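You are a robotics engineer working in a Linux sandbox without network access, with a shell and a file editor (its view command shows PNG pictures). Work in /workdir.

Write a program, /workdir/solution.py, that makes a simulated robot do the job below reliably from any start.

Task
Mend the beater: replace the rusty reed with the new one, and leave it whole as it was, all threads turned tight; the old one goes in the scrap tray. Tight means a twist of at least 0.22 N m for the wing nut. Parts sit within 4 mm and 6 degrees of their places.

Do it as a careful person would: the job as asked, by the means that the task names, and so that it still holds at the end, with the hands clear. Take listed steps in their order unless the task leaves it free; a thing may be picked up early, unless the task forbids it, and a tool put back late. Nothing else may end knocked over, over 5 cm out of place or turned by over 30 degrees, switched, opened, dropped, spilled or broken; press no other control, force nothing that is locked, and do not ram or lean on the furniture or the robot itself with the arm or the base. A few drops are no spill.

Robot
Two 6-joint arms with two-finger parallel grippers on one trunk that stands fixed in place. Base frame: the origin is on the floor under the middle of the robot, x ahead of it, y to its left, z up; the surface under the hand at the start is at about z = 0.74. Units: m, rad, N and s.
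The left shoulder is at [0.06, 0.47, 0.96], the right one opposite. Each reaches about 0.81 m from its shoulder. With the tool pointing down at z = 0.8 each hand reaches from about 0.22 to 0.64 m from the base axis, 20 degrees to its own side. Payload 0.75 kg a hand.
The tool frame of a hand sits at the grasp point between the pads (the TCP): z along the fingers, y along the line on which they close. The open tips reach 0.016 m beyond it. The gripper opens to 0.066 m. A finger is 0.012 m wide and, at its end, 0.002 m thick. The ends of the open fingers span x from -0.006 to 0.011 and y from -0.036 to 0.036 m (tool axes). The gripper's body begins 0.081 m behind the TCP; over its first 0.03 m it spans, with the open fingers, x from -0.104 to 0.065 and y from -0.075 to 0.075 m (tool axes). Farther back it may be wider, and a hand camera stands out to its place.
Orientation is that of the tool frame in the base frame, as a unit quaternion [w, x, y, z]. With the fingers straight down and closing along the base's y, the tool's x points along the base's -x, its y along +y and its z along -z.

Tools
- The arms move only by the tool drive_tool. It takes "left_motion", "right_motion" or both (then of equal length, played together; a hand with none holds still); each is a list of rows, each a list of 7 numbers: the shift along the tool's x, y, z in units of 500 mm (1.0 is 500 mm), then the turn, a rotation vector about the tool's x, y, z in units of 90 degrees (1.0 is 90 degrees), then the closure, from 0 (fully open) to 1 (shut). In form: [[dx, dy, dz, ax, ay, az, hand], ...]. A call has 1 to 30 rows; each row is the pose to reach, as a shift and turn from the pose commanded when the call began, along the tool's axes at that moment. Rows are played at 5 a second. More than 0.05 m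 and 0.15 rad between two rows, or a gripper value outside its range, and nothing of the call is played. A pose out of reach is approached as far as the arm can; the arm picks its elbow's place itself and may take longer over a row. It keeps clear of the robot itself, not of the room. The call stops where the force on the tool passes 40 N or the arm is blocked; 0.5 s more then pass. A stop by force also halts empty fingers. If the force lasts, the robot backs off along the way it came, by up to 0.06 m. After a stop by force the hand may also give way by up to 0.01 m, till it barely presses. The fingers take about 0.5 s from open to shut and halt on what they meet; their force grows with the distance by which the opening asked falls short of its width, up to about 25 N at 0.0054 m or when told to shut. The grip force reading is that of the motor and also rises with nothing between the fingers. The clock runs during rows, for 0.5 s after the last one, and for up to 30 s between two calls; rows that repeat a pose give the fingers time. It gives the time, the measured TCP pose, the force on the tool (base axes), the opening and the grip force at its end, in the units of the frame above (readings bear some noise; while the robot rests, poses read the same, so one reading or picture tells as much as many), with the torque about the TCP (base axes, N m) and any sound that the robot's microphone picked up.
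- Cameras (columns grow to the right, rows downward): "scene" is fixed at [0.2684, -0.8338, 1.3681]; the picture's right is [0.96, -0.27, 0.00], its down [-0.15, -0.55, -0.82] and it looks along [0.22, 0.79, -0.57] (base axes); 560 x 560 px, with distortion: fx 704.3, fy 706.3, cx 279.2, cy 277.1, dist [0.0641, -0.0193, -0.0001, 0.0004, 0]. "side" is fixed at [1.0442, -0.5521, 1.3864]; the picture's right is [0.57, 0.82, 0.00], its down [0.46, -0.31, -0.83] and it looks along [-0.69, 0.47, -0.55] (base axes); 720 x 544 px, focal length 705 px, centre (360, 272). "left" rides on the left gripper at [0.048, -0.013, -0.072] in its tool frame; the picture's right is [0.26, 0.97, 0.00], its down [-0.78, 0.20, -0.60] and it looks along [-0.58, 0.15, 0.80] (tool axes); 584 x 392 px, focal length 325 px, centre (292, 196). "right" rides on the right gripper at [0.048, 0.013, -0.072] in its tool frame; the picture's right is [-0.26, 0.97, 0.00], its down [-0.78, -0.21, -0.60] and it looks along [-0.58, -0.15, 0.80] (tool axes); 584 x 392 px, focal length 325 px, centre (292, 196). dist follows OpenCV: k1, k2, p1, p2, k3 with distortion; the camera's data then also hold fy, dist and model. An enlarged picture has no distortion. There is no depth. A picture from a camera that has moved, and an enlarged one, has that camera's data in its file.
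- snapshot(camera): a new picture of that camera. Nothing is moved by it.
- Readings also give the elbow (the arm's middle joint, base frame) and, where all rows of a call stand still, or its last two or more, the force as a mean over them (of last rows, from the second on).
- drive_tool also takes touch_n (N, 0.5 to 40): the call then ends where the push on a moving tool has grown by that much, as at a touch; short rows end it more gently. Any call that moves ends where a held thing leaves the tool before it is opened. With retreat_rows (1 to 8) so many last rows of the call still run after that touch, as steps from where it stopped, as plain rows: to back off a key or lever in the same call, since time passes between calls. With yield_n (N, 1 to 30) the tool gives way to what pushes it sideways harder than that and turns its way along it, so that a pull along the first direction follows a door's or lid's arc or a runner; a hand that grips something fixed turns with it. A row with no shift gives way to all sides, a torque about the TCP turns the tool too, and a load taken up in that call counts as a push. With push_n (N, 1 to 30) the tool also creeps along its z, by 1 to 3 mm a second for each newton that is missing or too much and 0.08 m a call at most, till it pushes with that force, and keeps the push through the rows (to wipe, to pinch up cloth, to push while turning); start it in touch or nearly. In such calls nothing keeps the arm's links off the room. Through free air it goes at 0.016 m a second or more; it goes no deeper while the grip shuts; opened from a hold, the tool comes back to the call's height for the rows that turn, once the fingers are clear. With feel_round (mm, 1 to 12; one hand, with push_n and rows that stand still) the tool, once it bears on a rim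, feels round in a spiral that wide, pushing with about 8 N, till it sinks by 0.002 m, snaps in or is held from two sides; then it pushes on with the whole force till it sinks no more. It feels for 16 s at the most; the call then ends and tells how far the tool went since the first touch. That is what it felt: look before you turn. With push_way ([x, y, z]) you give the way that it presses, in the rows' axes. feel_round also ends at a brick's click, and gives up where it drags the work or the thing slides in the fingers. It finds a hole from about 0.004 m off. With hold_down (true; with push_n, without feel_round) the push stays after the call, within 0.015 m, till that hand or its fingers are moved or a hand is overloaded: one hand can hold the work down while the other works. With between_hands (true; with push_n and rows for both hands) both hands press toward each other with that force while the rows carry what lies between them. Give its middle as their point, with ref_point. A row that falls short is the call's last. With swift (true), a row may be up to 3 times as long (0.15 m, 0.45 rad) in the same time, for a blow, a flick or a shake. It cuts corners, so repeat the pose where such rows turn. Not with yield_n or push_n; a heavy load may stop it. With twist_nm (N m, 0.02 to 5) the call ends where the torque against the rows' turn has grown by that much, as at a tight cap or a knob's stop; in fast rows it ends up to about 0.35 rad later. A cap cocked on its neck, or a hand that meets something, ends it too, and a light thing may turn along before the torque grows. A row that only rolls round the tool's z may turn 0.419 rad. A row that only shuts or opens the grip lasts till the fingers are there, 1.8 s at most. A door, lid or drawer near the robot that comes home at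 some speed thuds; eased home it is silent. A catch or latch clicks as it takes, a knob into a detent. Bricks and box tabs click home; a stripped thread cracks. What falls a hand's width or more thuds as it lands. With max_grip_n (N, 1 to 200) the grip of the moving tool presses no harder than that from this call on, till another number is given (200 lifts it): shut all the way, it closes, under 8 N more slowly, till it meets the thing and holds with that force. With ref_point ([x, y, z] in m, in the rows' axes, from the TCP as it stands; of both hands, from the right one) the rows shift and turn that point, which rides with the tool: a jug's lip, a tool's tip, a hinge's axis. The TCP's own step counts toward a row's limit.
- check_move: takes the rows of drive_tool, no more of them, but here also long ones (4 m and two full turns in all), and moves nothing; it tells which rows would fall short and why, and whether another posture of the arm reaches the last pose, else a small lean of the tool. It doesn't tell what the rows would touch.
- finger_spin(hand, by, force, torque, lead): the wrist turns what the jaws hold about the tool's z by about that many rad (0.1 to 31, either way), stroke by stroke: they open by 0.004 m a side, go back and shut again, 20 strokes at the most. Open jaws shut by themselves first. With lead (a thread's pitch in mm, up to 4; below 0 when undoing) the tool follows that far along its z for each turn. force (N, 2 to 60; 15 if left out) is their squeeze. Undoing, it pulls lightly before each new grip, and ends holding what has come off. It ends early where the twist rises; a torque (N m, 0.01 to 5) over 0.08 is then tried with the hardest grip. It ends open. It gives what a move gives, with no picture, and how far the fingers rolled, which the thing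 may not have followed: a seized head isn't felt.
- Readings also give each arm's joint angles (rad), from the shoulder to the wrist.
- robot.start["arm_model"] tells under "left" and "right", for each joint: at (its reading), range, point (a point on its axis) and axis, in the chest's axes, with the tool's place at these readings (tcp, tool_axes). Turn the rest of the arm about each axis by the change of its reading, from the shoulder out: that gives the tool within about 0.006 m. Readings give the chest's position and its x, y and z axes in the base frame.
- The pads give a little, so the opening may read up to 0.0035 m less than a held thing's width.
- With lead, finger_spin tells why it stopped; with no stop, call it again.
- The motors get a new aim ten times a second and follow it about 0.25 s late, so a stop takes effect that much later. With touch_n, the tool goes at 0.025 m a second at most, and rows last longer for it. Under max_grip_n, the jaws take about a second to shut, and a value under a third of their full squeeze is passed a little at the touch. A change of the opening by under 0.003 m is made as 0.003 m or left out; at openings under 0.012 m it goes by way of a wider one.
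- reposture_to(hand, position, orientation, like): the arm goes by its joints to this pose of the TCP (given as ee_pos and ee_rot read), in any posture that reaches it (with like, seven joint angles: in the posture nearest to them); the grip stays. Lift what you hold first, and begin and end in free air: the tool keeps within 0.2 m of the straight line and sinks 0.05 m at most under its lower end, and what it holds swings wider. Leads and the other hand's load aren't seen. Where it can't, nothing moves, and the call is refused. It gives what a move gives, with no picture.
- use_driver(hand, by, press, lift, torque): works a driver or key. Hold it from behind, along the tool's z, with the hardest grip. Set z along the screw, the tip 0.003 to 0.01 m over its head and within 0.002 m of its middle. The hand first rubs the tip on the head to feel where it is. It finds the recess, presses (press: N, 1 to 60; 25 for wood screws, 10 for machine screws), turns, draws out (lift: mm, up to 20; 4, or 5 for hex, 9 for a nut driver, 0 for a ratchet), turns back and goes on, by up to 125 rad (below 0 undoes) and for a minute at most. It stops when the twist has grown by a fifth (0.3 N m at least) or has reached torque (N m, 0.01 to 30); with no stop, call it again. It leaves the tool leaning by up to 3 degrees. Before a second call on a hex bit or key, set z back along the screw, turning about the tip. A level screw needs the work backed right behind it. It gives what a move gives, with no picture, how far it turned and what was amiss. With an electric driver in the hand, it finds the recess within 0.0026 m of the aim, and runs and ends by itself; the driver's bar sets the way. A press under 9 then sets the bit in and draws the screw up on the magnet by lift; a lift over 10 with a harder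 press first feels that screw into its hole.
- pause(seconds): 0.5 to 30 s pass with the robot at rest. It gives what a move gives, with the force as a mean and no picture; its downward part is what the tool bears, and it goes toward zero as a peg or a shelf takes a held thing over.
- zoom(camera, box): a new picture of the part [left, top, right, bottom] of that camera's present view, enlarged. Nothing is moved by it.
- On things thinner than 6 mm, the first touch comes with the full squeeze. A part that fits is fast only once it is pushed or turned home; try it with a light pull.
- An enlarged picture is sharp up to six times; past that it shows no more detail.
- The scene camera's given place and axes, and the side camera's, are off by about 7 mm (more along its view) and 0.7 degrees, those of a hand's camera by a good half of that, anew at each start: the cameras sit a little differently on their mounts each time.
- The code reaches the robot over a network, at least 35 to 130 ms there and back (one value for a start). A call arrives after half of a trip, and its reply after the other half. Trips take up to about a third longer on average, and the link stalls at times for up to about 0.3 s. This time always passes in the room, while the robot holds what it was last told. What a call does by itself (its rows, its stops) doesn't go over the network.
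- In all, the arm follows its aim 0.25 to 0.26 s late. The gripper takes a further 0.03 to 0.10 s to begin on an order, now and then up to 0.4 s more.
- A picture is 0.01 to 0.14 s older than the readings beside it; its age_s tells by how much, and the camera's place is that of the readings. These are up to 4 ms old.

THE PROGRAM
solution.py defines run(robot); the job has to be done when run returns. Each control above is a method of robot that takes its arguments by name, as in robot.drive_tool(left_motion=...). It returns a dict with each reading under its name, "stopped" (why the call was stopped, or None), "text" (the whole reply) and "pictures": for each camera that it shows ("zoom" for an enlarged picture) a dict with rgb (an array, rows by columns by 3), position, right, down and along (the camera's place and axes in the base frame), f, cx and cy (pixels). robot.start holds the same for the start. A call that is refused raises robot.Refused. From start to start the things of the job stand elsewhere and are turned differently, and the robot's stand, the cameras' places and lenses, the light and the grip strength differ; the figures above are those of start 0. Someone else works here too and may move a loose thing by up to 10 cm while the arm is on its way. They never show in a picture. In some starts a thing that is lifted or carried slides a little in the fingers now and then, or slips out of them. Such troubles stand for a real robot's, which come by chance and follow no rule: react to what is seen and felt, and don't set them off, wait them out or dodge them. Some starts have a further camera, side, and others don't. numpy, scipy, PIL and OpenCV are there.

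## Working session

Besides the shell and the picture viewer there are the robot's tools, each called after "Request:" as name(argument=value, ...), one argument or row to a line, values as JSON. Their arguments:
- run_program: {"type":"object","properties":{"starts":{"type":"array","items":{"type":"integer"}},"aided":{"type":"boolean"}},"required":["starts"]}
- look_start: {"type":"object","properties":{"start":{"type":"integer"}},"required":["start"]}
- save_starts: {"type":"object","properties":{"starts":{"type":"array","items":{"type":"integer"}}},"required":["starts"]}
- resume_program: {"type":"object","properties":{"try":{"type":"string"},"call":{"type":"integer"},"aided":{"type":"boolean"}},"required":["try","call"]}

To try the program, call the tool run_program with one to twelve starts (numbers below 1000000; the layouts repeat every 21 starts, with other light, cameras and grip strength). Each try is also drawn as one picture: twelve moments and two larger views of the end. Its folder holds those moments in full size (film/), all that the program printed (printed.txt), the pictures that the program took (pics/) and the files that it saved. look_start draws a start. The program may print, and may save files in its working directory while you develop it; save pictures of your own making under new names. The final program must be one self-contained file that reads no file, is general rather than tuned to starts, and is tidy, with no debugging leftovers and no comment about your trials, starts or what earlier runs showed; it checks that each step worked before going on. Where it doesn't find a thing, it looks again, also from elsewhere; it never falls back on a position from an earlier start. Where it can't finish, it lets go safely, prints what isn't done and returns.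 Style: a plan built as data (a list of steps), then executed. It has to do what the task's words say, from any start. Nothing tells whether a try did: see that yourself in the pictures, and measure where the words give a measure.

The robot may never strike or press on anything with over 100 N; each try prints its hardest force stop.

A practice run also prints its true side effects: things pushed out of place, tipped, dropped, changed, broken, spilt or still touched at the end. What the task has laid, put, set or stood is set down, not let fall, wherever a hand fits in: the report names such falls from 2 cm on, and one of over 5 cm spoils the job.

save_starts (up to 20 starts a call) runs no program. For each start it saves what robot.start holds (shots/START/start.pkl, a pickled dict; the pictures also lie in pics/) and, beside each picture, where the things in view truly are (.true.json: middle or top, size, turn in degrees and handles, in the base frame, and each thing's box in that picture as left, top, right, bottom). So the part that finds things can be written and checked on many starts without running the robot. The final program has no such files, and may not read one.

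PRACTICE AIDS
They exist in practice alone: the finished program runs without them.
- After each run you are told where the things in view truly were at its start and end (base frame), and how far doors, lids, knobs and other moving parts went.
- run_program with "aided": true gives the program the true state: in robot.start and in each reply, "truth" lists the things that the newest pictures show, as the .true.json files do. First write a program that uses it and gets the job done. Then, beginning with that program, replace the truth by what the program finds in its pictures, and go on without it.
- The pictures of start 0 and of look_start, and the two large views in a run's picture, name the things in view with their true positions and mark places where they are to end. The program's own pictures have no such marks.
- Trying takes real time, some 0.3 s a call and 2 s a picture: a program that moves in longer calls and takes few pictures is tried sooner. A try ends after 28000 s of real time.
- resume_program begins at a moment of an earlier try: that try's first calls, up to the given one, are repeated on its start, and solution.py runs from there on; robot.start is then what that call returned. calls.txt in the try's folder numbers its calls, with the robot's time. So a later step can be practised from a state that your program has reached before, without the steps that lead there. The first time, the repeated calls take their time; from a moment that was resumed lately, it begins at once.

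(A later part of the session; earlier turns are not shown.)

```bash
cd /workdir; cat src/d_vision.py
```

```text
# ---------------------------------------------------------------- seeing

def likeness(colour, rgb):
    """From 0 to 1: how well pixel values go with a colour's name."""
    r, g, b = np.moveaxis(np.log(np.asarray(rgb, np.float32) + 6), -1, 0)
    green = np.minimum(g - r, g - b + 0.04)
    measure = {"wood": lambda: np.minimum((r - g) / 0.12, (r - 3.6) / 0.3),
               "blue": lambda: (b - r - 0.2) / 0.3,
               "mat": lambda: green / 0.1,
               "metal": lambda: 1.3 - green / 0.1,
               "grey": lambda: np.minimum(1.3 - green / 0.1, 2 - np.abs(r - b) / 0.2),
               "dark": lambda: (4.5 - np.maximum(np.maximum(r, g), b)) / 0.3}[colour]()
    return np.clip(measure, 0, 1)


def blocked(eye, points, solids, swell=0.0):
    """Which of the sight lines from the eye to the points pass through one of the solids."""
    hit = np.zeros(len(points), bool)
    for shape, where in solids:
        own_eye, ways = (eye - where[:3, 3]) @ where[:3, :3], (points - eye) @ where[:3, :3]
        for part in shape:
            start = part.planes[:, :3] @ own_eye + part.planes[:, 3] - swell
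            rate = ways @ part.planes[:, :3].T
            rate[np.abs(rate) < 1e-9] = 1e-9
            share = -start / rate
            enter = np.where(rate < 0, share, 0).max(axis=1).clip(0)
            leave = np.where(rate > 0, share, 1).min(axis=1).clip(None, 1)
            hit |= enter < leave
    return hit


class View:
    """A picture, free of distortion, and the camera that took it."""

    def __init__(self, picture, camera):
        self.camera = camera
        self.focal = np.array([picture["f"], picture.get("fy", picture["f"])], float)
        self.centre = np.array([picture["cx"], picture["cy"]], float)
        rgb = np.ascontiguousarray(picture["rgb"])
        if np.any(picture.get("dist", 0)):
            lens = np.array([[self.focal[0], 0, self.centre[0]], [0, self.focal[1], self.centre[1]], [0, 0, 1]])
            rgb = cv2.undistort(rgb, lens, np.asarray(picture["dist"], float))
        self.centre -= 0.5
        self.rgb = rgb.astype(np.float32)
        self.size = np.array(rgb.shape[1::-1])
        self.blurred = {}

    def pixels(self, points, eye=None):
        local = at(inv(self.camera.pose if eye is None else eye), points)
        return local[..., :2] / np.maximum(local[..., 2:], 1e-3) * self.focal + self.centre

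    def inside(self, pixels, margin=3):
        return np.all((pixels > margin) & (pixels < self.size - 1 - margin), axis=-1)

    def read(self, pixels, image=None):
        grid = pixels.reshape(len(pixels), -1, 2).astype(np.float32)
        image = self.rgb if image is None else image
        values = cv2.remap(image, grid, None, cv2.INTER_LINEAR, borderMode=cv2.BORDER_CONSTANT)
        return values.reshape(pixels.shape[:-1] + image.shape[2:])

    def tint(self, colour, blur):
        """The blurred likeness of the picture to a colour and to the mat."""
        if (colour, blur) not in self.blurred:
            both = np.dstack([likeness(colour, self.rgb), likeness("mat", self.rgb)])
            self.blurred[colour, blur] = cv2.GaussianBlur(both, (0, 0), blur * 0.6)
        return self.blurred[colour, blur]

    def hidden(self, points, margin=0.0):
        """Which of the points the robot or a thing hides from the camera."""
        eye = self.camera.pose[:3, 3]
        things = [thing for thing in self.camera.belief.things if thing is not self.camera.parent]
        rough = [solid for thing in things if thing.name in ROBOT_PARTS for solid in thing.solids()]
        fine = [solid for thing in things if thing.name not in ROBOT_PARTS for solid in thing.solids()]
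        return blocked(eye, points, rough, margin) | blocked(eye, points, fine, -0.1 * MM)


ROBOT_PARTS, FEWEST_MARKS = ("left", "right", "finger"), 15


class Marks:
    """Points on those edges of a thing that a view should show."""

    def __init__(self, view, thing, spacing=5, anywhere=False):
        self.view, self.thing = view, thing
        where = thing.pose
        eye = at(inv(where), view.camera.pose[:3, 3])
        a, b, n1, n2 = np.moveaxis(np.concatenate([part.edges for part in thing.shape]), 1, 0)
        part = np.concatenate([[i] * len(p.edges) for i, p in enumerate(thing.shape)]).astype(int)
        front1, front2 = (np.sum(unit(eye - a) * n, axis=1) for n in (n1, n2))
        outline = (front1 > 0) != (front2 > 0)
        crease = (np.minimum(front1, front2) > 0.12) & (np.sum(n1 * n2, axis=1) < 0.5)
        along, out = unit(b - a), unit(n1 + n2)
        side = unit(np.cross(along, eye - a))
        side *= np.sign(np.sum(side * out, axis=1))[:, None]
        inset = np.array([p.rounding for p in thing.shape])[part, None] * (
            np.where(outline[:, None], side, out) - n1 - n2)
        length = np.linalg.norm(unit(a - eye) - unit(b - eye), axis=1) * view.focal[0] * (outline | crease)
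        counts = np.diff(np.cumsum(np.minimum(length / spacing, 100)).astype(int), prepend=0)
        edge = np.repeat(np.arange(len(a)), counts)
        share = (np.arange(len(edge)) - (np.cumsum(counts) - counts)[edge] + 0.5) / counts[edge]
        points = (a + inset)[edge] + (b - a)[edge] * share[:, None]
        probes = at(where, points + out[edge] * MM)
        if anywhere:
            keep = ~blocked(view.camera.pose[:3, 3], probes, [(thing.shape, where)], -0.1 * MM)
        else:
            keep = view.inside(view.pixels(probes), 5)
            keep[keep] = ~view.hidden(probes[keep], 0 if thing.name == "finger" else 0.7 * MM)
        self.edge, self.points, self.count = edge[keep], points[keep], int(keep.sum())
        self.along, self.side, self.outline = along[self.edge], side[self.edge], outline[self.edge]
        self.colours = np.array([p.colour for p in thing.shape])[part[self.edge]]
        self.lengthwise = np.abs(self.along[:, 1]) > 0.9
        eye, beside = view.camera.pose[:3, 3], at(where, self.points + 2.5 * MM * self.side)
        behind = [solid for other in view.camera.belief.things for solid in other.solids()
                  if other.shape[0].colour == thing.shape[0].colour]
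        self.stark = self.outline & ~blocked(eye, eye + 3 * (beside - eye), behind)

    def lay(self):
        """Their pixels, with unit steps along the edge and outward across it."""
        steps = np.stack([0 * self.along, self.along, self.side]) * 1e-4
        here, ahead, out = self.view.pixels(at(self.thing.pose, self.points + steps))
        tangent = unit(ahead - here)
        normal = tangent[:, ::-1] * (1, -1)
        return here, tangent, normal * np.sign(np.sum(normal * (out - here), axis=1))[:, None]

    def match(self, reach):
        """Look for each point's edge in the picture, up to so many pixels across it."""
        here, tangent, self.normal = self.lay()
        steps = np.arange(-reach - 4, reach + 4.1, 0.5)
        grid = (here[:, None, None] + self.normal[:, None, None] * steps[:, None, None]
                + tangent[:, None, None] * np.array([-2, -0.7, 0.7, 2])[:, None])
        profile = self.view.read(np.clip(grid, 0, self.view.size - 1)).mean(axis=2)
        smooth = cv2.GaussianBlur(profile, (5, 1), 1.0)
        slope = np.linalg.norm(smooth[:, 9:-7] - smooth[:, 7:-9], axis=2)
        inner, outer = profile[:, 3:-13], profile[:, 13:-3]
        strength = np.linalg.norm(np.log(inner + 12) - np.log(outer + 12), axis=2)
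        worth = np.minimum(slope / 8, 1) * (0.3 + np.tanh(strength / 0.4)) * (1 + slope / 200)
        for colour in set(self.colours):
            mine = self.colours == colour
            anyway = 0.7 if colour == "metal" else 0.05       # metal mirrors what is round it
            worth[mine] *= anyway + (1 - anyway) * likeness(colour, inner[mine])
            rim = mine & self.outline
            if colour in ("wood", "blue"):
                worth[rim] *= 1 - 0.5 * likeness(colour, outer[rim])
            if colour == "grey":
                worth[rim] *= 0.15 + 0.85 * likeness("mat", outer[rim])
        peak = (slope[:, 1:-1] >= slope[:, :-2]) & (slope[:, 1:-1] > slope[:, 2:])
        worth = worth[:, 1:-1] * peak
        best = np.argmax(worth * np.exp(-0.5 * (steps[9:-9] / (0.8 * reach)) ** 2), axis=1)
        row = np.arange(self.count)
        low, top, high = (slope[row, best + k] for k in range(3))
        offset = steps[9:-9][best] + 0.25 * np.clip((low - high) / np.minimum(low - 2 * top + high, -1e-6), -1, 1)
        self.target = here + self.normal * offset[:, None]
        self.worth = np.clip(worth[row, best] - 0.1, 0, 1)
        self.bare = likeness("mat", profile[:, len(steps) // 2 - 7]) * (self.colours != "metal")

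    def misfit(self):
        """Pixels by which the points miss their edges, how that changes with the thing's pose, and their weights."""
        camera, where = self.view.camera.pose, self.thing.pose
        points = at(where, self.points)
        local = at(inv(camera), points)
        miss = np.sum((self.view.pixels(points) - self.target) * self.normal, axis=1)
        across = self.normal * self.view.focal / local[:, 2:]
        rate = np.c_[across, -np.sum(across * local[:, :2], axis=1) / local[:, 2]] @ camera[:3, :3].T
        self.per_mm = self.view.focal[0] / local[:, 2] * MM
        shared = np.bincount(self.edge)[self.edge] * (0.2 ** 2 + (0.15 * self.per_mm) ** 2) / 2
        weight = self.worth * np.where(self.outline, 1, 0.5) / (0.5 ** 2 + shared)
        return miss, np.c_[rate, np.cross(points - where[:3, 3], rate)], weight

    def votes(self):
        """For each point of the outline, how it speaks for the fit or against it: most where the mat shows instead."""
        miss = self.misfit()[0]
        hit = (np.abs(miss) < np.maximum(1.2, 0.5 * self.per_mm)) & (self.worth > 0.15)
        doubtful = np.where(self.colours == "metal", 0.8, 0.55)
        return (np.where(hit, 1, -doubtful - self.bare) * np.where(self.stark, 1, 0.5))[self.outline]


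def say_of(marks):
    """Weights for the points of outlines: the few on a long thing's ends count for more than those on its sides."""
    lengthwise = np.concatenate([m.lengthwise[m.outline] for m in marks] + [[]]) > 0
    say = np.where(lengthwise, 1, np.clip(0.7 * lengthwise.sum() / max((~lengthwise).sum(), 1), 1, 4))
    return say * len(say) / max(say.sum(), 1)


class Sighting:
    """The belief as it would be if these things show in the view near where a step of the errors takes them."""

    def __init__(self, view, things, step, reach):
        belief = view.camera.belief
        before = belief.state()
        self.marks, self.surprise, cov = [], 0.0, before[1]
        for reach in [r for r in (12, 8, 5) if r < reach + 2] + [4, 3, 2.5]:
            belief.restore(before, step)
            self.marks = [marks for marks in (Marks(view, thing) for thing in things) if marks.count]
            for marks in self.marks:
                marks.match(reach)
            for _ in range(3 if self.marks else 0):
                info, pull = np.zeros_like(cov), np.zeros(len(cov))
                for marks in self.marks:
                    miss, rate, weight = marks.misfit()
                    weight *= np.where(marks.stark | (reach < 5), 1, 0.05) / (1 + (miss / (0.3 * reach)) ** 2) ** 2
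                    rates = marks.thing.rates_from(view.camera)
                    info += rates.T @ (rate.T * weight @ rate) @ rates
                    pull -= rates.T @ (rate.T @ (miss * weight))
                keep = np.linalg.inv(np.eye(len(cov)) + info @ before[1])
                force = keep @ (info @ step + pull)
                step, cov = before[1] @ force, before[1] @ keep
                self.surprise = float(step @ force)
                belief.restore(before, step)
        votes = np.concatenate([marks.votes() for marks in self.marks] + [[]]) * say_of(self.marks)
        self.count, self.share = len(votes), votes.clip(0).sum() / max(np.abs(votes).sum(), 1)
        self.score = votes.sum() - 0.5 * self.surprise
        self.step, self.state = step, (belief.state()[0], (cov + cov.T) / 2)
        belief.restore(before)

    def is_good(self, need):
        return self.count >= FEWEST_MARKS and self.share >= need and self.surprise < 45


def in_view(view, things):
    """Whether enough of these things should show in the view."""
    return sum(Marks(view, thing).outline.sum() for thing in things) >= FEWEST_MARKS


def guesses(view, things, keep=6):
    """Steps of the errors to begin a fit from: none, and where that is too unsure, the best by the colours."""
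    cov, pivot = view.camera.belief.cov, things[0].pose[:3, 3]
    found = [(np.zeros(len(cov)), 3.0)]
    marks = [m for m in (Marks(view, thing, 4, anywhere=True) for thing in things) if m.outline.any()]
    if not marks:
        return found
    rates = things[0].rates_from(view.camera)
    spread = rates @ cov @ rates.T + 1e-12 * np.eye(6)
    root, chance = np.linalg.cholesky(spread), np.random.default_rng(0)
    slide = unit(np.linalg.solve(root, np.r_[things[0].pose[:3, 1], 0, 0, 0]))
    points = np.concatenate([at(m.thing.pose, m.points[m.outline]) for m in marks])
    normals = np.concatenate([m.lay()[2][m.outline] for m in marks])
    colours = np.concatenate([m.colours[m.outline] for m in marks])
    odds = say_of(marks) * (0.15 + view.inside(view.pixels(points), -20))
    some = chance.choice(len(points), 100, p=odds / odds.sum())
    points, normals, colours = points[some], normals[some], colours[some]

    def pixels(draws):
        steps = draws @ root.T
        axes = Rotation.from_rotvec(steps[:, 3:]).as_matrix()
        return view.pixels((points - pivot) @ axes.transpose(0, 2, 1) + pivot + steps[:, None, :3])

    def rated(draws, blur):
        here, score = pixels(draws), -0.15 * np.sum(draws ** 2, axis=1)
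        for colour in set(colours):
            mine, image = colours == colour, view.tint(colour, blur)
            inner, outer = (view.read(here[:, mine] + s * blur * normals[mine], image) for s in (-1, 1))
            score += np.sum(inner[..., 0] * (1.05 - outer[..., 0] + 0.6 * outer[..., 1]) - 0.5 * inner[..., 1], axis=1)
        return here, score

    draws = chance.normal(size=(40, 6))
    unsure = np.median(np.linalg.norm(pixels(draws) - pixels(0 * draws[:1]), axis=2))
    found = [(np.zeros(len(cov)), float(np.clip(2.5 * unsure, 3, 8)))]
    if unsure < 2.5:
        return found
    size = np.ptp(view.pixels(points), axis=0).max()
    blur = int(np.clip(min(unsure / 3, size / 6), 2, 12))
    draws = 1.25 * chance.normal(size=(int(np.clip(150 * (unsure / blur) ** 2, 600, 6000)), 6))
    here, score = rated(draws, blur)
    for _ in range(keep):
        best = np.argmax(score)
        score[np.abs(here - here[best]).mean(axis=(1, 2)) < 1.5 * blur] = -np.inf
        draw = draws[best]
        for fine in np.maximum(blur // np.array([1, 1, 2, 2, 3, 12]), 2):
            for near in (chance.normal(size=(200, 6)) * min(1.2 * fine / unsure, 0.6), np.outer(np.linspace(-4, 4, 81), slide)):
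                near = draw + np.r_[near, np.zeros((1, 6))]
                draw = near[np.argmax(rated(near, fine)[1])]
        found.append((cov @ rates.T @ np.linalg.solve(spread, root @ draw), 12))
    return found


def sight(view, things):
    """The best sighting of things that belong together; a poor one is tried again, shifted along their length."""
    best = max((Sighting(view, things, step, reach) for step, reach in guesses(view, things)), key=lambda s: s.score)
    cov, rates = view.camera.belief.cov, things[0].pose[:3, 1] @ things[0].rates_from(view.camera)[:3]
    spread = np.sqrt(rates @ cov @ rates)
    if 0.5 < best.share < 0.9 and spread > 0.8 * MM:
        shifts = np.array([-3, -2, -1, 1, 2, 3]) * min(spread, 2.5 * MM)
        others = [Sighting(view, things, best.step + cov @ rates * shift / spread ** 2, 4) for shift in shifts]
        best = max([best] + others, key=lambda s: s.score)
    return best
```

```bash
cd /workdir; cat src/e_arm.py src/f_bench.py
```

```text
# ---------------------------------------------------------------- the arms

UPPER_ARM, FOREARM, HAND_LENGTH = np.array([0.0595, 0, 0.3]), 0.3, 0.2
JOINT_AXES = np.array([Z, Y, Y, Z, Y, Z])
JOINT_RANGE = np.array([(-1.7, 1.7), (-1.2, 1.17), (0.55, 2.7), (-1.9, 1.9), (0.3, 2.12), (-2.92, 2.92)])
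WEIGHTS = {1: ((0.02, 0, 0.2), 8.0), 2: ((0, 0, 0.15), 7.0), 5: ((0.01, 0, 0.09), 6.0)}    # link: where, N
DROOP = np.array([0, 20, 9, 0, 0, 0]) * 1e-3            # rad by which the joints rest beyond their aim,
DRAG = np.array([1.6, 13, 6, 2.8, 2.5, 4]) * 1e-3       # by which they trail it,
JERK = np.array([1.2, 3, 3.5, 2, 2.5, 2.5]) * 1e-3      # and by which a small step of theirs comes out amiss
RUN_UP = np.array([7, 10, 12, 10, 10, 10]) * 1e-3       # rad that they must move to come to rest alike each time
SLACK = np.array([0.8, 1, 1.2, 2.5, 2, 1.5]) * 1e-3     # rad of the readings' error that change with posture
ROLL = np.eye(6)[5]
WRIST_REACH, FULL_OPENING = 0.59, 0.066
FINGER_TIP = np.array([3.6, 0, 15.4]) * MM
DOWN = turned(Y * np.pi)


def links(q):
    """The frames after each of the six joints, and the tool's, from the shoulder."""
    frames, here = [], np.eye(4)
    for angle, axis, reach in zip(q, JOINT_AXES, (0 * Z, 0 * Z, UPPER_ARM, FOREARM * Z, 0 * Z, 0 * Z)):
        here = here @ pose(reach, turn(axis * angle))
        frames.append(here)
    return np.array(frames + [here @ pose(HAND_LENGTH * Z)])


def joint_rates(frames, point):
    """How a point of the tool shifts, and the tool turns, with each joint."""
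    axes = np.einsum("jab,jb->ja", frames[:6, :3, :3], JOINT_AXES)
    return np.r_[np.cross(axes, point - frames[:6, :3, 3]).T, axes.T]


def joints_for(tool):
    """Joint angles for a tool pose seen from the shoulder, elbow up; the arm is straight where it is too far."""
    wrist = tool[:3, 3] - HAND_LENGTH * tool[:3, 2]
    out, upper = np.hypot(*wrist[:2]), norm(UPPER_ARM)
    bend = np.arccos(np.clip((wrist @ wrist - upper ** 2 - FOREARM ** 2) / (2 * upper * FOREARM), -1, 1))
    kink = np.arctan2(UPPER_ARM[0], UPPER_ARM[2])
    lean = np.arctan2(out, wrist[2]) - np.arctan2(FOREARM * np.sin(bend), upper + FOREARM * np.cos(bend))
    q = [np.arctan2(wrist[1], wrist[0]), lean - kink, bend + kink]
    rest = (turn(Z * q[0]) @ turn(Y * (q[1] + q[2]))).T @ tool[:3, :3]
    return np.r_[q, np.arctan2(rest[1, 2], rest[0, 2]), np.arccos(np.clip(rest[2, 2], -1, 1)),
                 np.arctan2(rest[2, 1], -rest[2, 0])]


def ease_of(q):
    """How far (rad) the joints stay from their limits; below zero they are beyond them."""
    return min((q - JOINT_RANGE[:, 0]).min(), (JOINT_RANGE[:, 1] - q).min())


class Arm(Thing):
    """An arm, as the tool's true pose. Its value: the joint readings' offsets, their slack, and their sag by load."""

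    def __init__(self, belief, side, link):
        self.link, self.sign = link, 1 if side == "left" else -1
        self.shoulder = np.array([0.06, 0.47 * self.sign, 0.96])
        foot = Thing(belief, "shoulder", value=pose(self.shoulder), doubt=doubts(1.2, 1.2, 0.15))
        doubt = np.r_[0.024, 0.02, 0.02, 0.06, 0.045, 0.055, SLACK, 0, 0.0012, 0.003, 0.008, 0.008, 0]
        super().__init__(belief, side, PALM, foot, np.zeros(18), doubt)
        usual, rates = links((0.8 * -self.sign, 0.45, 1.2, 0, 1.45, 0)), np.zeros((3, len(belief.cov)))
        rates[:, self.slot][:, :6] = joint_rates(usual, usual[-1, :3, 3])[:3]
        belief.measure(rates, np.zeros(3), np.full(3, 10 * MM))      # the offsets turn the tool more than they shift it
        self.fingers = [Thing(belief, "finger", finger(s), self) for s in (-1, 1)]
        s = -self.sign
        mount = np.c_[(-0.256 * s, 0.9667, 0), (-0.7757, -0.2054 * s, -0.5967), (-0.5768, -0.1527 * s, 0.8025)]
        mount = pose((0.048, 0.0129 * s, -0.0723), Rotation.from_matrix(mount).as_matrix())
        self.camera = Thing(belief, side + " camera", (), self, mount, doubts(2.4, 2.4, 0.3, 0.3))
        self.camera.loosen_along_z(4.5 * MM)
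        self.joints = self.aim = self.cached = self.load = self.held_width = None
        self.offset, self.way, self.opening = DROOP.copy(), np.zeros(6), FULL_OPENING

    stepped = staticmethod(np.add)

    def read(self, reply):
        """Take in the readings."""
        q = np.array(reply[self.name + "_joint angles"])[[0, 1, 3, 4, 5, 6]]
        q *= (-1, 1, 1, -1, 1, -1) if self.name == "left" else 1
        frames = links(q)
        rates = joint_rates(frames, frames[-1, :3, 3])[:3]
        miss = reply[self.name + "_ee_pos"] - self.shoulder - frames[-1, :3, 3]
        q += rates.T @ np.linalg.solve(rates @ rates.T + 0.02 * np.eye(3), miss)
        if self.joints is not None:
            kept = np.exp(-norm((q - self.joints) * (1, 1, 1, 1, 1, 0.1)) / 0.4 - 0.01)
            scale = np.ones(len(self.belief.cov))
            scale[self.slot][6:12] = kept
            self.belief.cov *= np.outer(scale, scale)
            self.value = self.value * scale[self.slot]
            self.loosen(np.r_[np.zeros(6), SLACK * np.sqrt(1 - kept ** 2), np.zeros(6)])
        self.joints, self.cached = q, None
        self.torques = sum(joint_rates(frames, at(frames[i], where))[2] * -weight * (np.arange(6) <= i)
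                           for i, (where, weight) in WEIGHTS.items()) - (0, 6, 2.7, 0, 0, 0)
        self.width, self.twist = reply[self.name + "_width"], -frames[-1, :3, 2] @ reply[self.name + "_torque"]
        for s, thing in zip((-1, 1), self.fingers):
            thing.value = pose(Y * s * self.width / 2)

    @property
    def errors(self):
        return self.value[:6] + self.value[6:12] + self.value[12:] * self.torques

    @property
    def frames(self):
        if self.cached is None or self.cached[0] is not self.value:
            self.cached = self.value, links(self.joints + self.errors)
        return self.parent.pose @ self.cached[1]

    @property
    def pose(self):
        return self.frames[-1]

    def own_rates(self):
        rates = joint_rates(self.frames, np.zeros(3))
        return np.c_[rates, rates, rates * self.torques]

    def solids(self, q=None):
        frames = self.frames if q is None else self.parent.pose @ links(q + self.errors)
        return [(PALM, frames[-1])] + [(shape, frames[i]) for i, shape in LINKS.items()]

    def finger_solids(self, tool, opening):
        return [(thing.shape, tool @ pose(Y * s * opening / 2)) for s, thing in zip((-1, 1), self.fingers)]

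    def body(self, q):
        """The arm with its fingers and its load, as they would be at these readings."""
        solids = self.solids(q)
        move = solids[0][1] @ inv(self.pose)
        riders = [thing for thing in self.belief.things if thing is not self and thing.rides_on(self)]
        return solids + [(shape, move @ where) for thing in riders for shape, where in thing.solids()]

    def solve(self, target):
        """The joint readings at which the tool would truly be at this pose."""
        return joints_for(inv(self.parent.pose) @ target) - self.errors

    def ease(self, target):
        return ease_of(self.solve(target))

    def hoisted(self, target, height):
        """The pose so far above another, drawn in where the arm is too short."""
        target = raised(target, height)
        wrist = at(target, -HAND_LENGTH * Z) - self.shoulder
        excess = max(np.hypot(*wrist[:2]) - np.sqrt(max(WRIST_REACH ** 2 - wrist[2] ** 2, 0.04)), 0)
        return pose(-excess * unit(wrist * (1, 1, 0))) @ target

    def commanded(self, aim=None):
        return pose(self.shoulder) @ links(self.aim if aim is None else aim)[-1]

    def synchronise(self):
        """Make the commanded pose a known one."""
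        self.aim, self.offset = self.joints - DROOP, DROOP.copy()
        x, y, z, w = Rotation.from_matrix(self.commanded()[:3, :3]).as_quat()
        self.link.call("reposture_to", hand=self.name, position=self.commanded()[:3, 3].tolist(),
                       orientation=[float(v) for v in (w, x, y, z)])

    def drive(self, aims, openings=None, **options):
        """Play joint aims, a row each; gives why the robot stopped, if it did."""
        openings = np.broadcast_to(self.opening if openings is None else openings, len(aims))
        for first in range(0, len(aims), 30):
            start, rows, spin = inv(self.commanded()), [], np.zeros(3)
            for aim, opening in zip(aims[first:first + 30], openings[first:]):
                step = start @ self.commanded(aim)
                short = turn_of(step)
                spin = min(short, short - 2 * np.pi * unit(short), key=lambda v: norm(v - spin))
                rows.append(np.r_[step[:3, 3] / 0.5, spin / (np.pi / 2), 1 - opening / FULL_OPENING].tolist())
                last, self.opening = aim, float(opening)
            stopped = self.link.call("drive_tool", **{self.name + "_motion": rows}, **options)["stopped"]
            self.aim = self.joints - self.offset if stopped else last
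            if stopped:
                return stopped
        return None

    def follow(self, path, holds=1, free=True, **options):
        """Lead the joints through readings, aiming past each by what its friction keeps back."""
        aims, here, before = [], self.joints, self.aim
        for q in path:
            moves = np.abs(q - here) > 0.0012
            self.way, here = np.where(moves, np.sign(q - here), self.way), np.where(moves, q, here)
            aim = here - self.offset + DRAG * self.way
            step = gap(self.commanded(before), self.commanded(aim))
            count = int(max(norm(step[:3]) / 0.047, norm(step[3:]) / 0.14)) + 1
            aims += [before + (aim - before) * (i + 1) / count for i in range(count)]
            before = aim
        stopped = self.drive(aims + [before] * holds, **options)
        if free and not stopped:
            self.offset = self.joints - self.aim + DRAG * self.way
        return stopped

    def line(self, *targets, speed=0.1, **options):
        """Take the tool straight through poses (m/s)."""
        path = []
        for start, target in zip((self.pose,) + targets, targets):
            step = gap(start, target)
            count = int(max(norm(step[:3]) / speed, norm(step[3:]) / min(6 * speed, 0.55)) * 5) + 1
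            path += [self.solve(nudged(start, step * (i + 1) / count)) for i in range(count)]
        if any(np.abs(b - a).max() > 0.6 or ease_of(b) < -0.15 for a, b in zip([self.joints] + path, path)):
            raise Trouble(f"the {self.name} arm cannot go straight there")
        return self.follow(path, **options)

    def swing(self, route, speed=0.2):
        """Take the joints straight through these readings."""
        path = []
        for start, end in zip([self.joints] + route, route):
            distance = norm(links(end)[-1, :3, 3] - links(start)[-1, :3, 3])
            count = int(max(distance / speed, np.abs(end - start).max() / 0.6) * 5) + 1
            path += list(np.linspace(start, end, count + 1)[1:])
        self.offset = (self.offset + DROOP) / 2
        return self.follow(path)

    def rolled(self, angle, pace=0.4):
        """Aims that turn the tool about its own axis, by so many rad a row at most."""
        return list(np.linspace(self.aim, self.aim + ROLL * angle, int(abs(angle) / pace) + 2)[1:])

    def grip(self, opening, rows=1, **options):
        return self.drive([self.aim] * rows, opening, **options)

    def misses(self, target, points):
        """By how much points of the tool and its turn miss a pose, and how that changes with each joint."""
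        frames = self.frames
        now = at(frames[-1], points)
        rates = [joint_rates(frames, point) for point in now]
        return (np.r_[(at(target, points) - now).ravel(), gap(frames[-1], target)[3:]],
                np.concatenate([r[:3] for r in rates] + [rates[0][3:]]))

    def settle(self, target, points, across, up, lean, tries):
        """Work the tool's points to within so many mm of their places, by as few joints as will do."""
        allowed = np.r_[np.tile((across, across, up), len(points)) * MM, [lean * DEG] * 3]
        for _ in range(tries):
            miss, rates = self.misses(target, points)
            miss, rates = miss / allowed, rates / allowed[:, None]
            if np.linalg.norm(miss.reshape(-1, 3), axis=1).max() < 1:
                break
            choices = []
            for used in itertools.product((0, 1), repeat=6):
                part = rates * used
                step = np.linalg.solve(part.T @ part + 100 * np.eye(6), part.T @ miss)
                jerk = JERK * np.where(np.sign(step) == self.way, 1, 1.6)
                if any(used) and np.all(np.abs(step[np.flatnonzero(used)]) > 0.0012):
                    choices.append((norm(part @ step - miss) ** 2 + 0.5 * np.sum((part * jerk) ** 2), step))
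            stopped = choices and self.follow([self.joints + min(choices, key=lambda c: c[0])[1]])
            if stopped:
                return stopped
        return None

    def approach(self, target, points, across, up, tries=5):
        """Come down to a pose, the same way again and again, until the tool's points land within so many mm."""
        q = self.solve(target)
        back = self.solve(raised(target, 0.009)) - q
        way = np.where(back > 0, -1, 1)
        back = -way * np.maximum(np.abs(back), RUN_UP)
        aim = q - self.offset + DRAG * way
        for attempt in range(tries):
            ramp = [aim + back * share for share in (0.8, 0.6, 0.45, 0.3, 0.15, 0, 0)]
            stopped = self.drive([aim + back - 2 * DRAG * way] * 2 + ramp)
            if stopped:
                return stopped
            self.way, self.offset = way, self.joints - aim + DRAG * way
            miss = (at(target, points) - at(self.pose, points)) / MM
            if np.hypot(*miss.T[:2]).max() < across * (1 + 0.1 * attempt) and np.abs(miss[:, 2]).max() < up:
                break
            aim = aim + (q - self.joints) * (0.7 if attempt else 1)
        return None


class Link:
    """The robot, with both arms kept up to date from each of its replies."""

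    def __init__(self, robot, belief):
        self.robot, self.reply = robot, robot.start
        self.arms = [Arm(belief, side, self) for side in ("left", "right")]
        for arm in self.arms:
            arm.read(robot.start)

    def call(self, tool, **arguments):
        reply = getattr(self.robot, tool)(**arguments)
        if "left_ee_pos" in reply:
            self.reply = reply
            for arm in self.arms:
                arm.read(reply)
        return reply


# ---------------------------------------------------------------- the bench and how it is watched

TABLE_HEIGHT = 0.74
CAP_SEAT, REED_SEAT, BLOCK_SEAT = pose(Z * 0.111), pose(Z * 0.030), pose(Z * 0.010)
STUD_SPAN, STUD_TOP, THREAD_TOP, NUT_SEAT = 0.129, 0.147, 0.141, 0.135
CELL, MAP_CORNER, MAP_SIZE = 0.005, np.array([0.1, -0.6]), (140, 240)


def corners(things):
    return np.concatenate([at(thing.pose, part.corners) for thing in things for part in thing.shape])


class Mat:
    """A map of where the bare mat has been seen."""

    cells = np.dstack([np.moveaxis(np.indices(MAP_SIZE), 0, 2) * CELL + MAP_CORNER, np.full(MAP_SIZE, TABLE_HEIGHT)])

    def __init__(self):
        self.bare = np.zeros(MAP_SIZE, np.uint8)

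    def add(self, view):
        colours = view.read(view.pixels(self.cells), cv2.GaussianBlur(view.rgb, (0, 0), 1.2))
        green = (likeness("mat", colours) > 0.7) & (colours[..., 1] > 35)
        self.bare |= cv2.morphologyEx(green.astype(np.uint8), cv2.MORPH_OPEN, np.ones((3, 3)))

    def add_under(self, thing):
        own = at(inv(thing.pose), self.cells)[..., :2]
        self.bare |= np.all(np.abs(own) < thing.shape[0].corners[:, :2].max(axis=0) + 0.012, axis=2)

    def margins(self, shape, places):
        """How far inside the mat a shape stays at each of these poses."""
        bare = cv2.morphologyEx(self.bare, cv2.MORPH_CLOSE, np.ones((3, 3)))
        depth = cv2.distanceTransform(np.pad(bare, 1), cv2.DIST_L2, 5)[1:-1, 1:-1] * CELL
        dots, places = np.concatenate([part.dots for part in shape]), np.array(places)
        points = dots @ places[:, :2, :3].transpose(0, 2, 1) + places[:, None, :2, 3]
        cells = np.clip(((points - MAP_CORNER) / CELL).round().astype(int), 0, np.array(MAP_SIZE) - 1)
        return depth[cells[..., 0], cells[..., 1]].min(axis=1)


class Bench:
    """The arms, the cameras and the things of the job."""

    def __init__(self, robot):
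        self.belief = belief = Belief()
        self.link, self.mat = Link(robot, belief), Mat()
        self.arms = self.left, self.right = self.link.arms
        picture = robot.start["pictures"]["scene"]
        axes = Rotation.from_matrix(np.c_[picture["right"], picture["down"], picture["along"]]).as_matrix()
        self.scene = Thing(belief, "scene camera", value=pose(picture["position"], axes), doubt=doubts(5, 5, 0.5, 0.5))
        self.scene.loosen_along_z(9 * MM)
        self.lenses = {camera: View(robot.start["pictures"][camera.name.split()[0]], camera)
                       for camera in (self.scene, self.left.camera, self.right.camera)}
        self.table = Thing(belief, "table", value=pose(Z * TABLE_HEIGHT), doubt=doubts(up=1.5))
        self.frame = Thing(belief, "beater", FRAME, self.table)
        self.cap = Thing(belief, "cap", CAP, self.frame, CAP_SEAT, doubts(0.1))
        self.nuts = {name: Thing(belief, name + " nut", NUT, self.frame, pose((0, s * STUD_SPAN, NUT_SEAT)), doubts(yaw=3))
                     for name, s in (("left", 1), ("right", -1))}
        self.old_reed = Thing(belief, "rusty reed", reed_shape("dark"), self.frame, REED_SEAT, doubts(0.3))
        self.block = Thing(belief, "reed block", BLOCK, self.table)
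        self.new_reed = Thing(belief, "new reed", reed_shape("blue"), self.block, BLOCK_SEAT, doubts(0.7, 0.3, 0.3, 0.3))
        self.tray = Thing(belief, "scrap tray", TRAY, self.table)
        for thing in (self.frame, self.block, self.tray):
            self.mark_found(thing, False)

    def mark_found(self, thing, found):
        for other in self.belief.things:
            if other.rides_on(thing):
                other.found = found

    def base_of(self, thing):
        """What stands on the table, or is held, and bears a thing."""
        return thing if thing.parent is self.table or thing.parent in self.arms else self.base_of(thing.parent)

    def group(self, thing):
        """What is looked for to tell where a thing is."""
        if thing is self.frame:
            return [thing] + [self.cap] * (self.cap.parent is thing)
        if thing is self.block:
            return [self.new_reed] * (self.new_reed.parent is thing) + [thing]
        return [thing]

    def view(self, camera, points=None):
        """A new picture; with points, enlarged round them as far as that shows more."""
        name, lens = camera.name.split()[0], self.lenses[camera]
        if points is not None:
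            pixels = np.clip(lens.pixels(points), 0, lens.size)
            scale = lens.focal[0] / np.linalg.norm(points - camera.pose[:3, 3], axis=1).mean()
            times = min((lens.size / (np.ptp(pixels, axis=0) + 0.03 * scale)).min(), 3000 / scale, 6)
            if times > 1.25:
                half = lens.size / times / 2
                middle = np.clip((pixels.min(axis=0) + pixels.max(axis=0)) / 2, half, lens.size - half)
                window = [int(v) for v in np.r_[middle - half, middle + half].round()]
                return View(self.link.call("zoom", camera=name, box=window)["pictures"]["zoom"], camera)
        return View(self.link.call("snapshot", camera=name)["pictures"][name], camera)

    def see(self, view, things, need=0.72):
        """Take in what the view tells of things that belong together; gives whether they showed."""
        sighting = in_view(view, things) and sight(view, things)
        good = bool(sighting) and sighting.is_good(need)
        if good:
            self.belief.restore(sighting.state)
        return good

    def see_again(self, view, thing, doubt, pivot=None, need=0.72):
        """The same for a thing that may have been moved by about so much; it takes clear signs to believe that."""
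        before, things, fits = self.belief.state(), self.group(thing), []
        if not in_view(view, things):
            return False
        for share in (0, 0.2, 1, 0.25):
            self.belief.restore(before)
            if share == 0.25:                         # once more, from where the widest fit took it
                thing.value = fits[-1][0].state[0][self.belief.things.index(thing)]
            thing.loosen(share * doubt, pivot)
            fits.append((sight(view, things), self.belief.state(), need if share <= 0.2 else max(need, 0.8)))
            if fits[0][0].share > 0.96 and fits[0][0].surprise < 8:
                break
        fits = [(fit, state) for fit, state, least in fits if fit.is_good(least)]
        best = max((fit.score for fit, _ in fits), default=0)
        self.belief.restore(next((state for fit, state in fits if fit.score + 0.1 * fit.count + 3 > best), before))
        return bool(fits) and self.see(view, things, need)

    def hubs(self, view, near, reach):
        """Poses where a view shows something like a nut's top, a ring round a dark hole; the likeliest first."""
        offsets = np.moveaxis(np.mgrid[-reach:reach:MM, -reach:reach:MM], 0, 2)
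        points = np.dstack([offsets + near[:2, 3], np.full(offsets.shape[:2], self.table.pose[2, 3] + 0.011)])
        picture = np.log(view.read(view.pixels(points))[..., ::2].sum(axis=2) + 30)
        radius = np.hypot(*np.mgrid[-10:11, -10:11])
        hole, ring, round_it = (cv2.filter2D(picture, -1, zone / zone.sum())
                                for zone in (radius < 2.3, (radius > 4) & (radius < 6.5), (radius > 8) & (radius < 10)))
        score, found = np.minimum(ring - hole, 2 * (ring - round_it) + 0.3), []
        for nut in self.nuts.values():
            score[np.linalg.norm(points - nut.pose[:3, 3], axis=2) < 0.02 * nut.found] = 0
        while len(found) < 5 and score.max() > 0.1:
            found.append(points.reshape(-1, 3)[np.argmax(score)])
            score[np.linalg.norm(points - found[-1], axis=2) < 0.01] = 0
        return [flat(*point, yaw * DEG) for point in found for yaw in range(0, 180, 30)]

    def search(self, view, thing, near, reach):
        """Look for a thing that stands on the table, outward from a pose."""
        before, was_found, small = self.belief.state(), thing.found, thing.shape is NUT
        if small:
            places, doubt = self.hubs(view, near, reach), doubts(1.5, yaw=12)
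        else:
            steps = itertools.product(np.arange(-4, 5) * 0.12, np.arange(-4, 5) * 0.12, np.array([0, 40, -40, 90]) * DEG)
            steps = sorted((s for s in steps if np.hypot(*s[:2]) <= reach), key=lambda s: np.hypot(*s[:2]) + 0.12 * abs(s[2]))
            places, doubt = [pose((x, y, 0)) @ near @ turned(Z * yaw) for x, y, yaw in steps], doubts(44, yaw=14)
        self.mark_found(thing, True)

        def tried(place, share):
            self.belief.restore(before)
            thing.place(flat(*place[:2, 3], 0, yaw_of(place)), share * doubt, self.table)
            if not view.inside(view.pixels(thing.pose[:3, 3]), -40):
                return None
            sighting = sight(view, self.group(thing))
            self.belief.restore(sighting.state)
            sighting.place = thing.pose
            whole = view.inside(view.pixels(corners([thing]))).mean() > 0.45 and thing.pose[0, 3] > 0.19
            return sighting if whole and sighting.count > (20 if small else 40) and sighting.share > 0.45 else None

        best = None
        for place in places:
            if 0.19 < place[0, 3] < 0.7 and (small or not (best and best.share > 0.87)):
                sighting = tried(place, 1)
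                again = sighting and tried(sighting.place, 0.3)
                best = max(filter(None, (best, sighting, again)), key=lambda s: s.score, default=None)
        found = best is not None and best.share > 0.72
        self.belief.restore(best.state if found else before)
        self.mark_found(thing, was_found or found)
        return found
```

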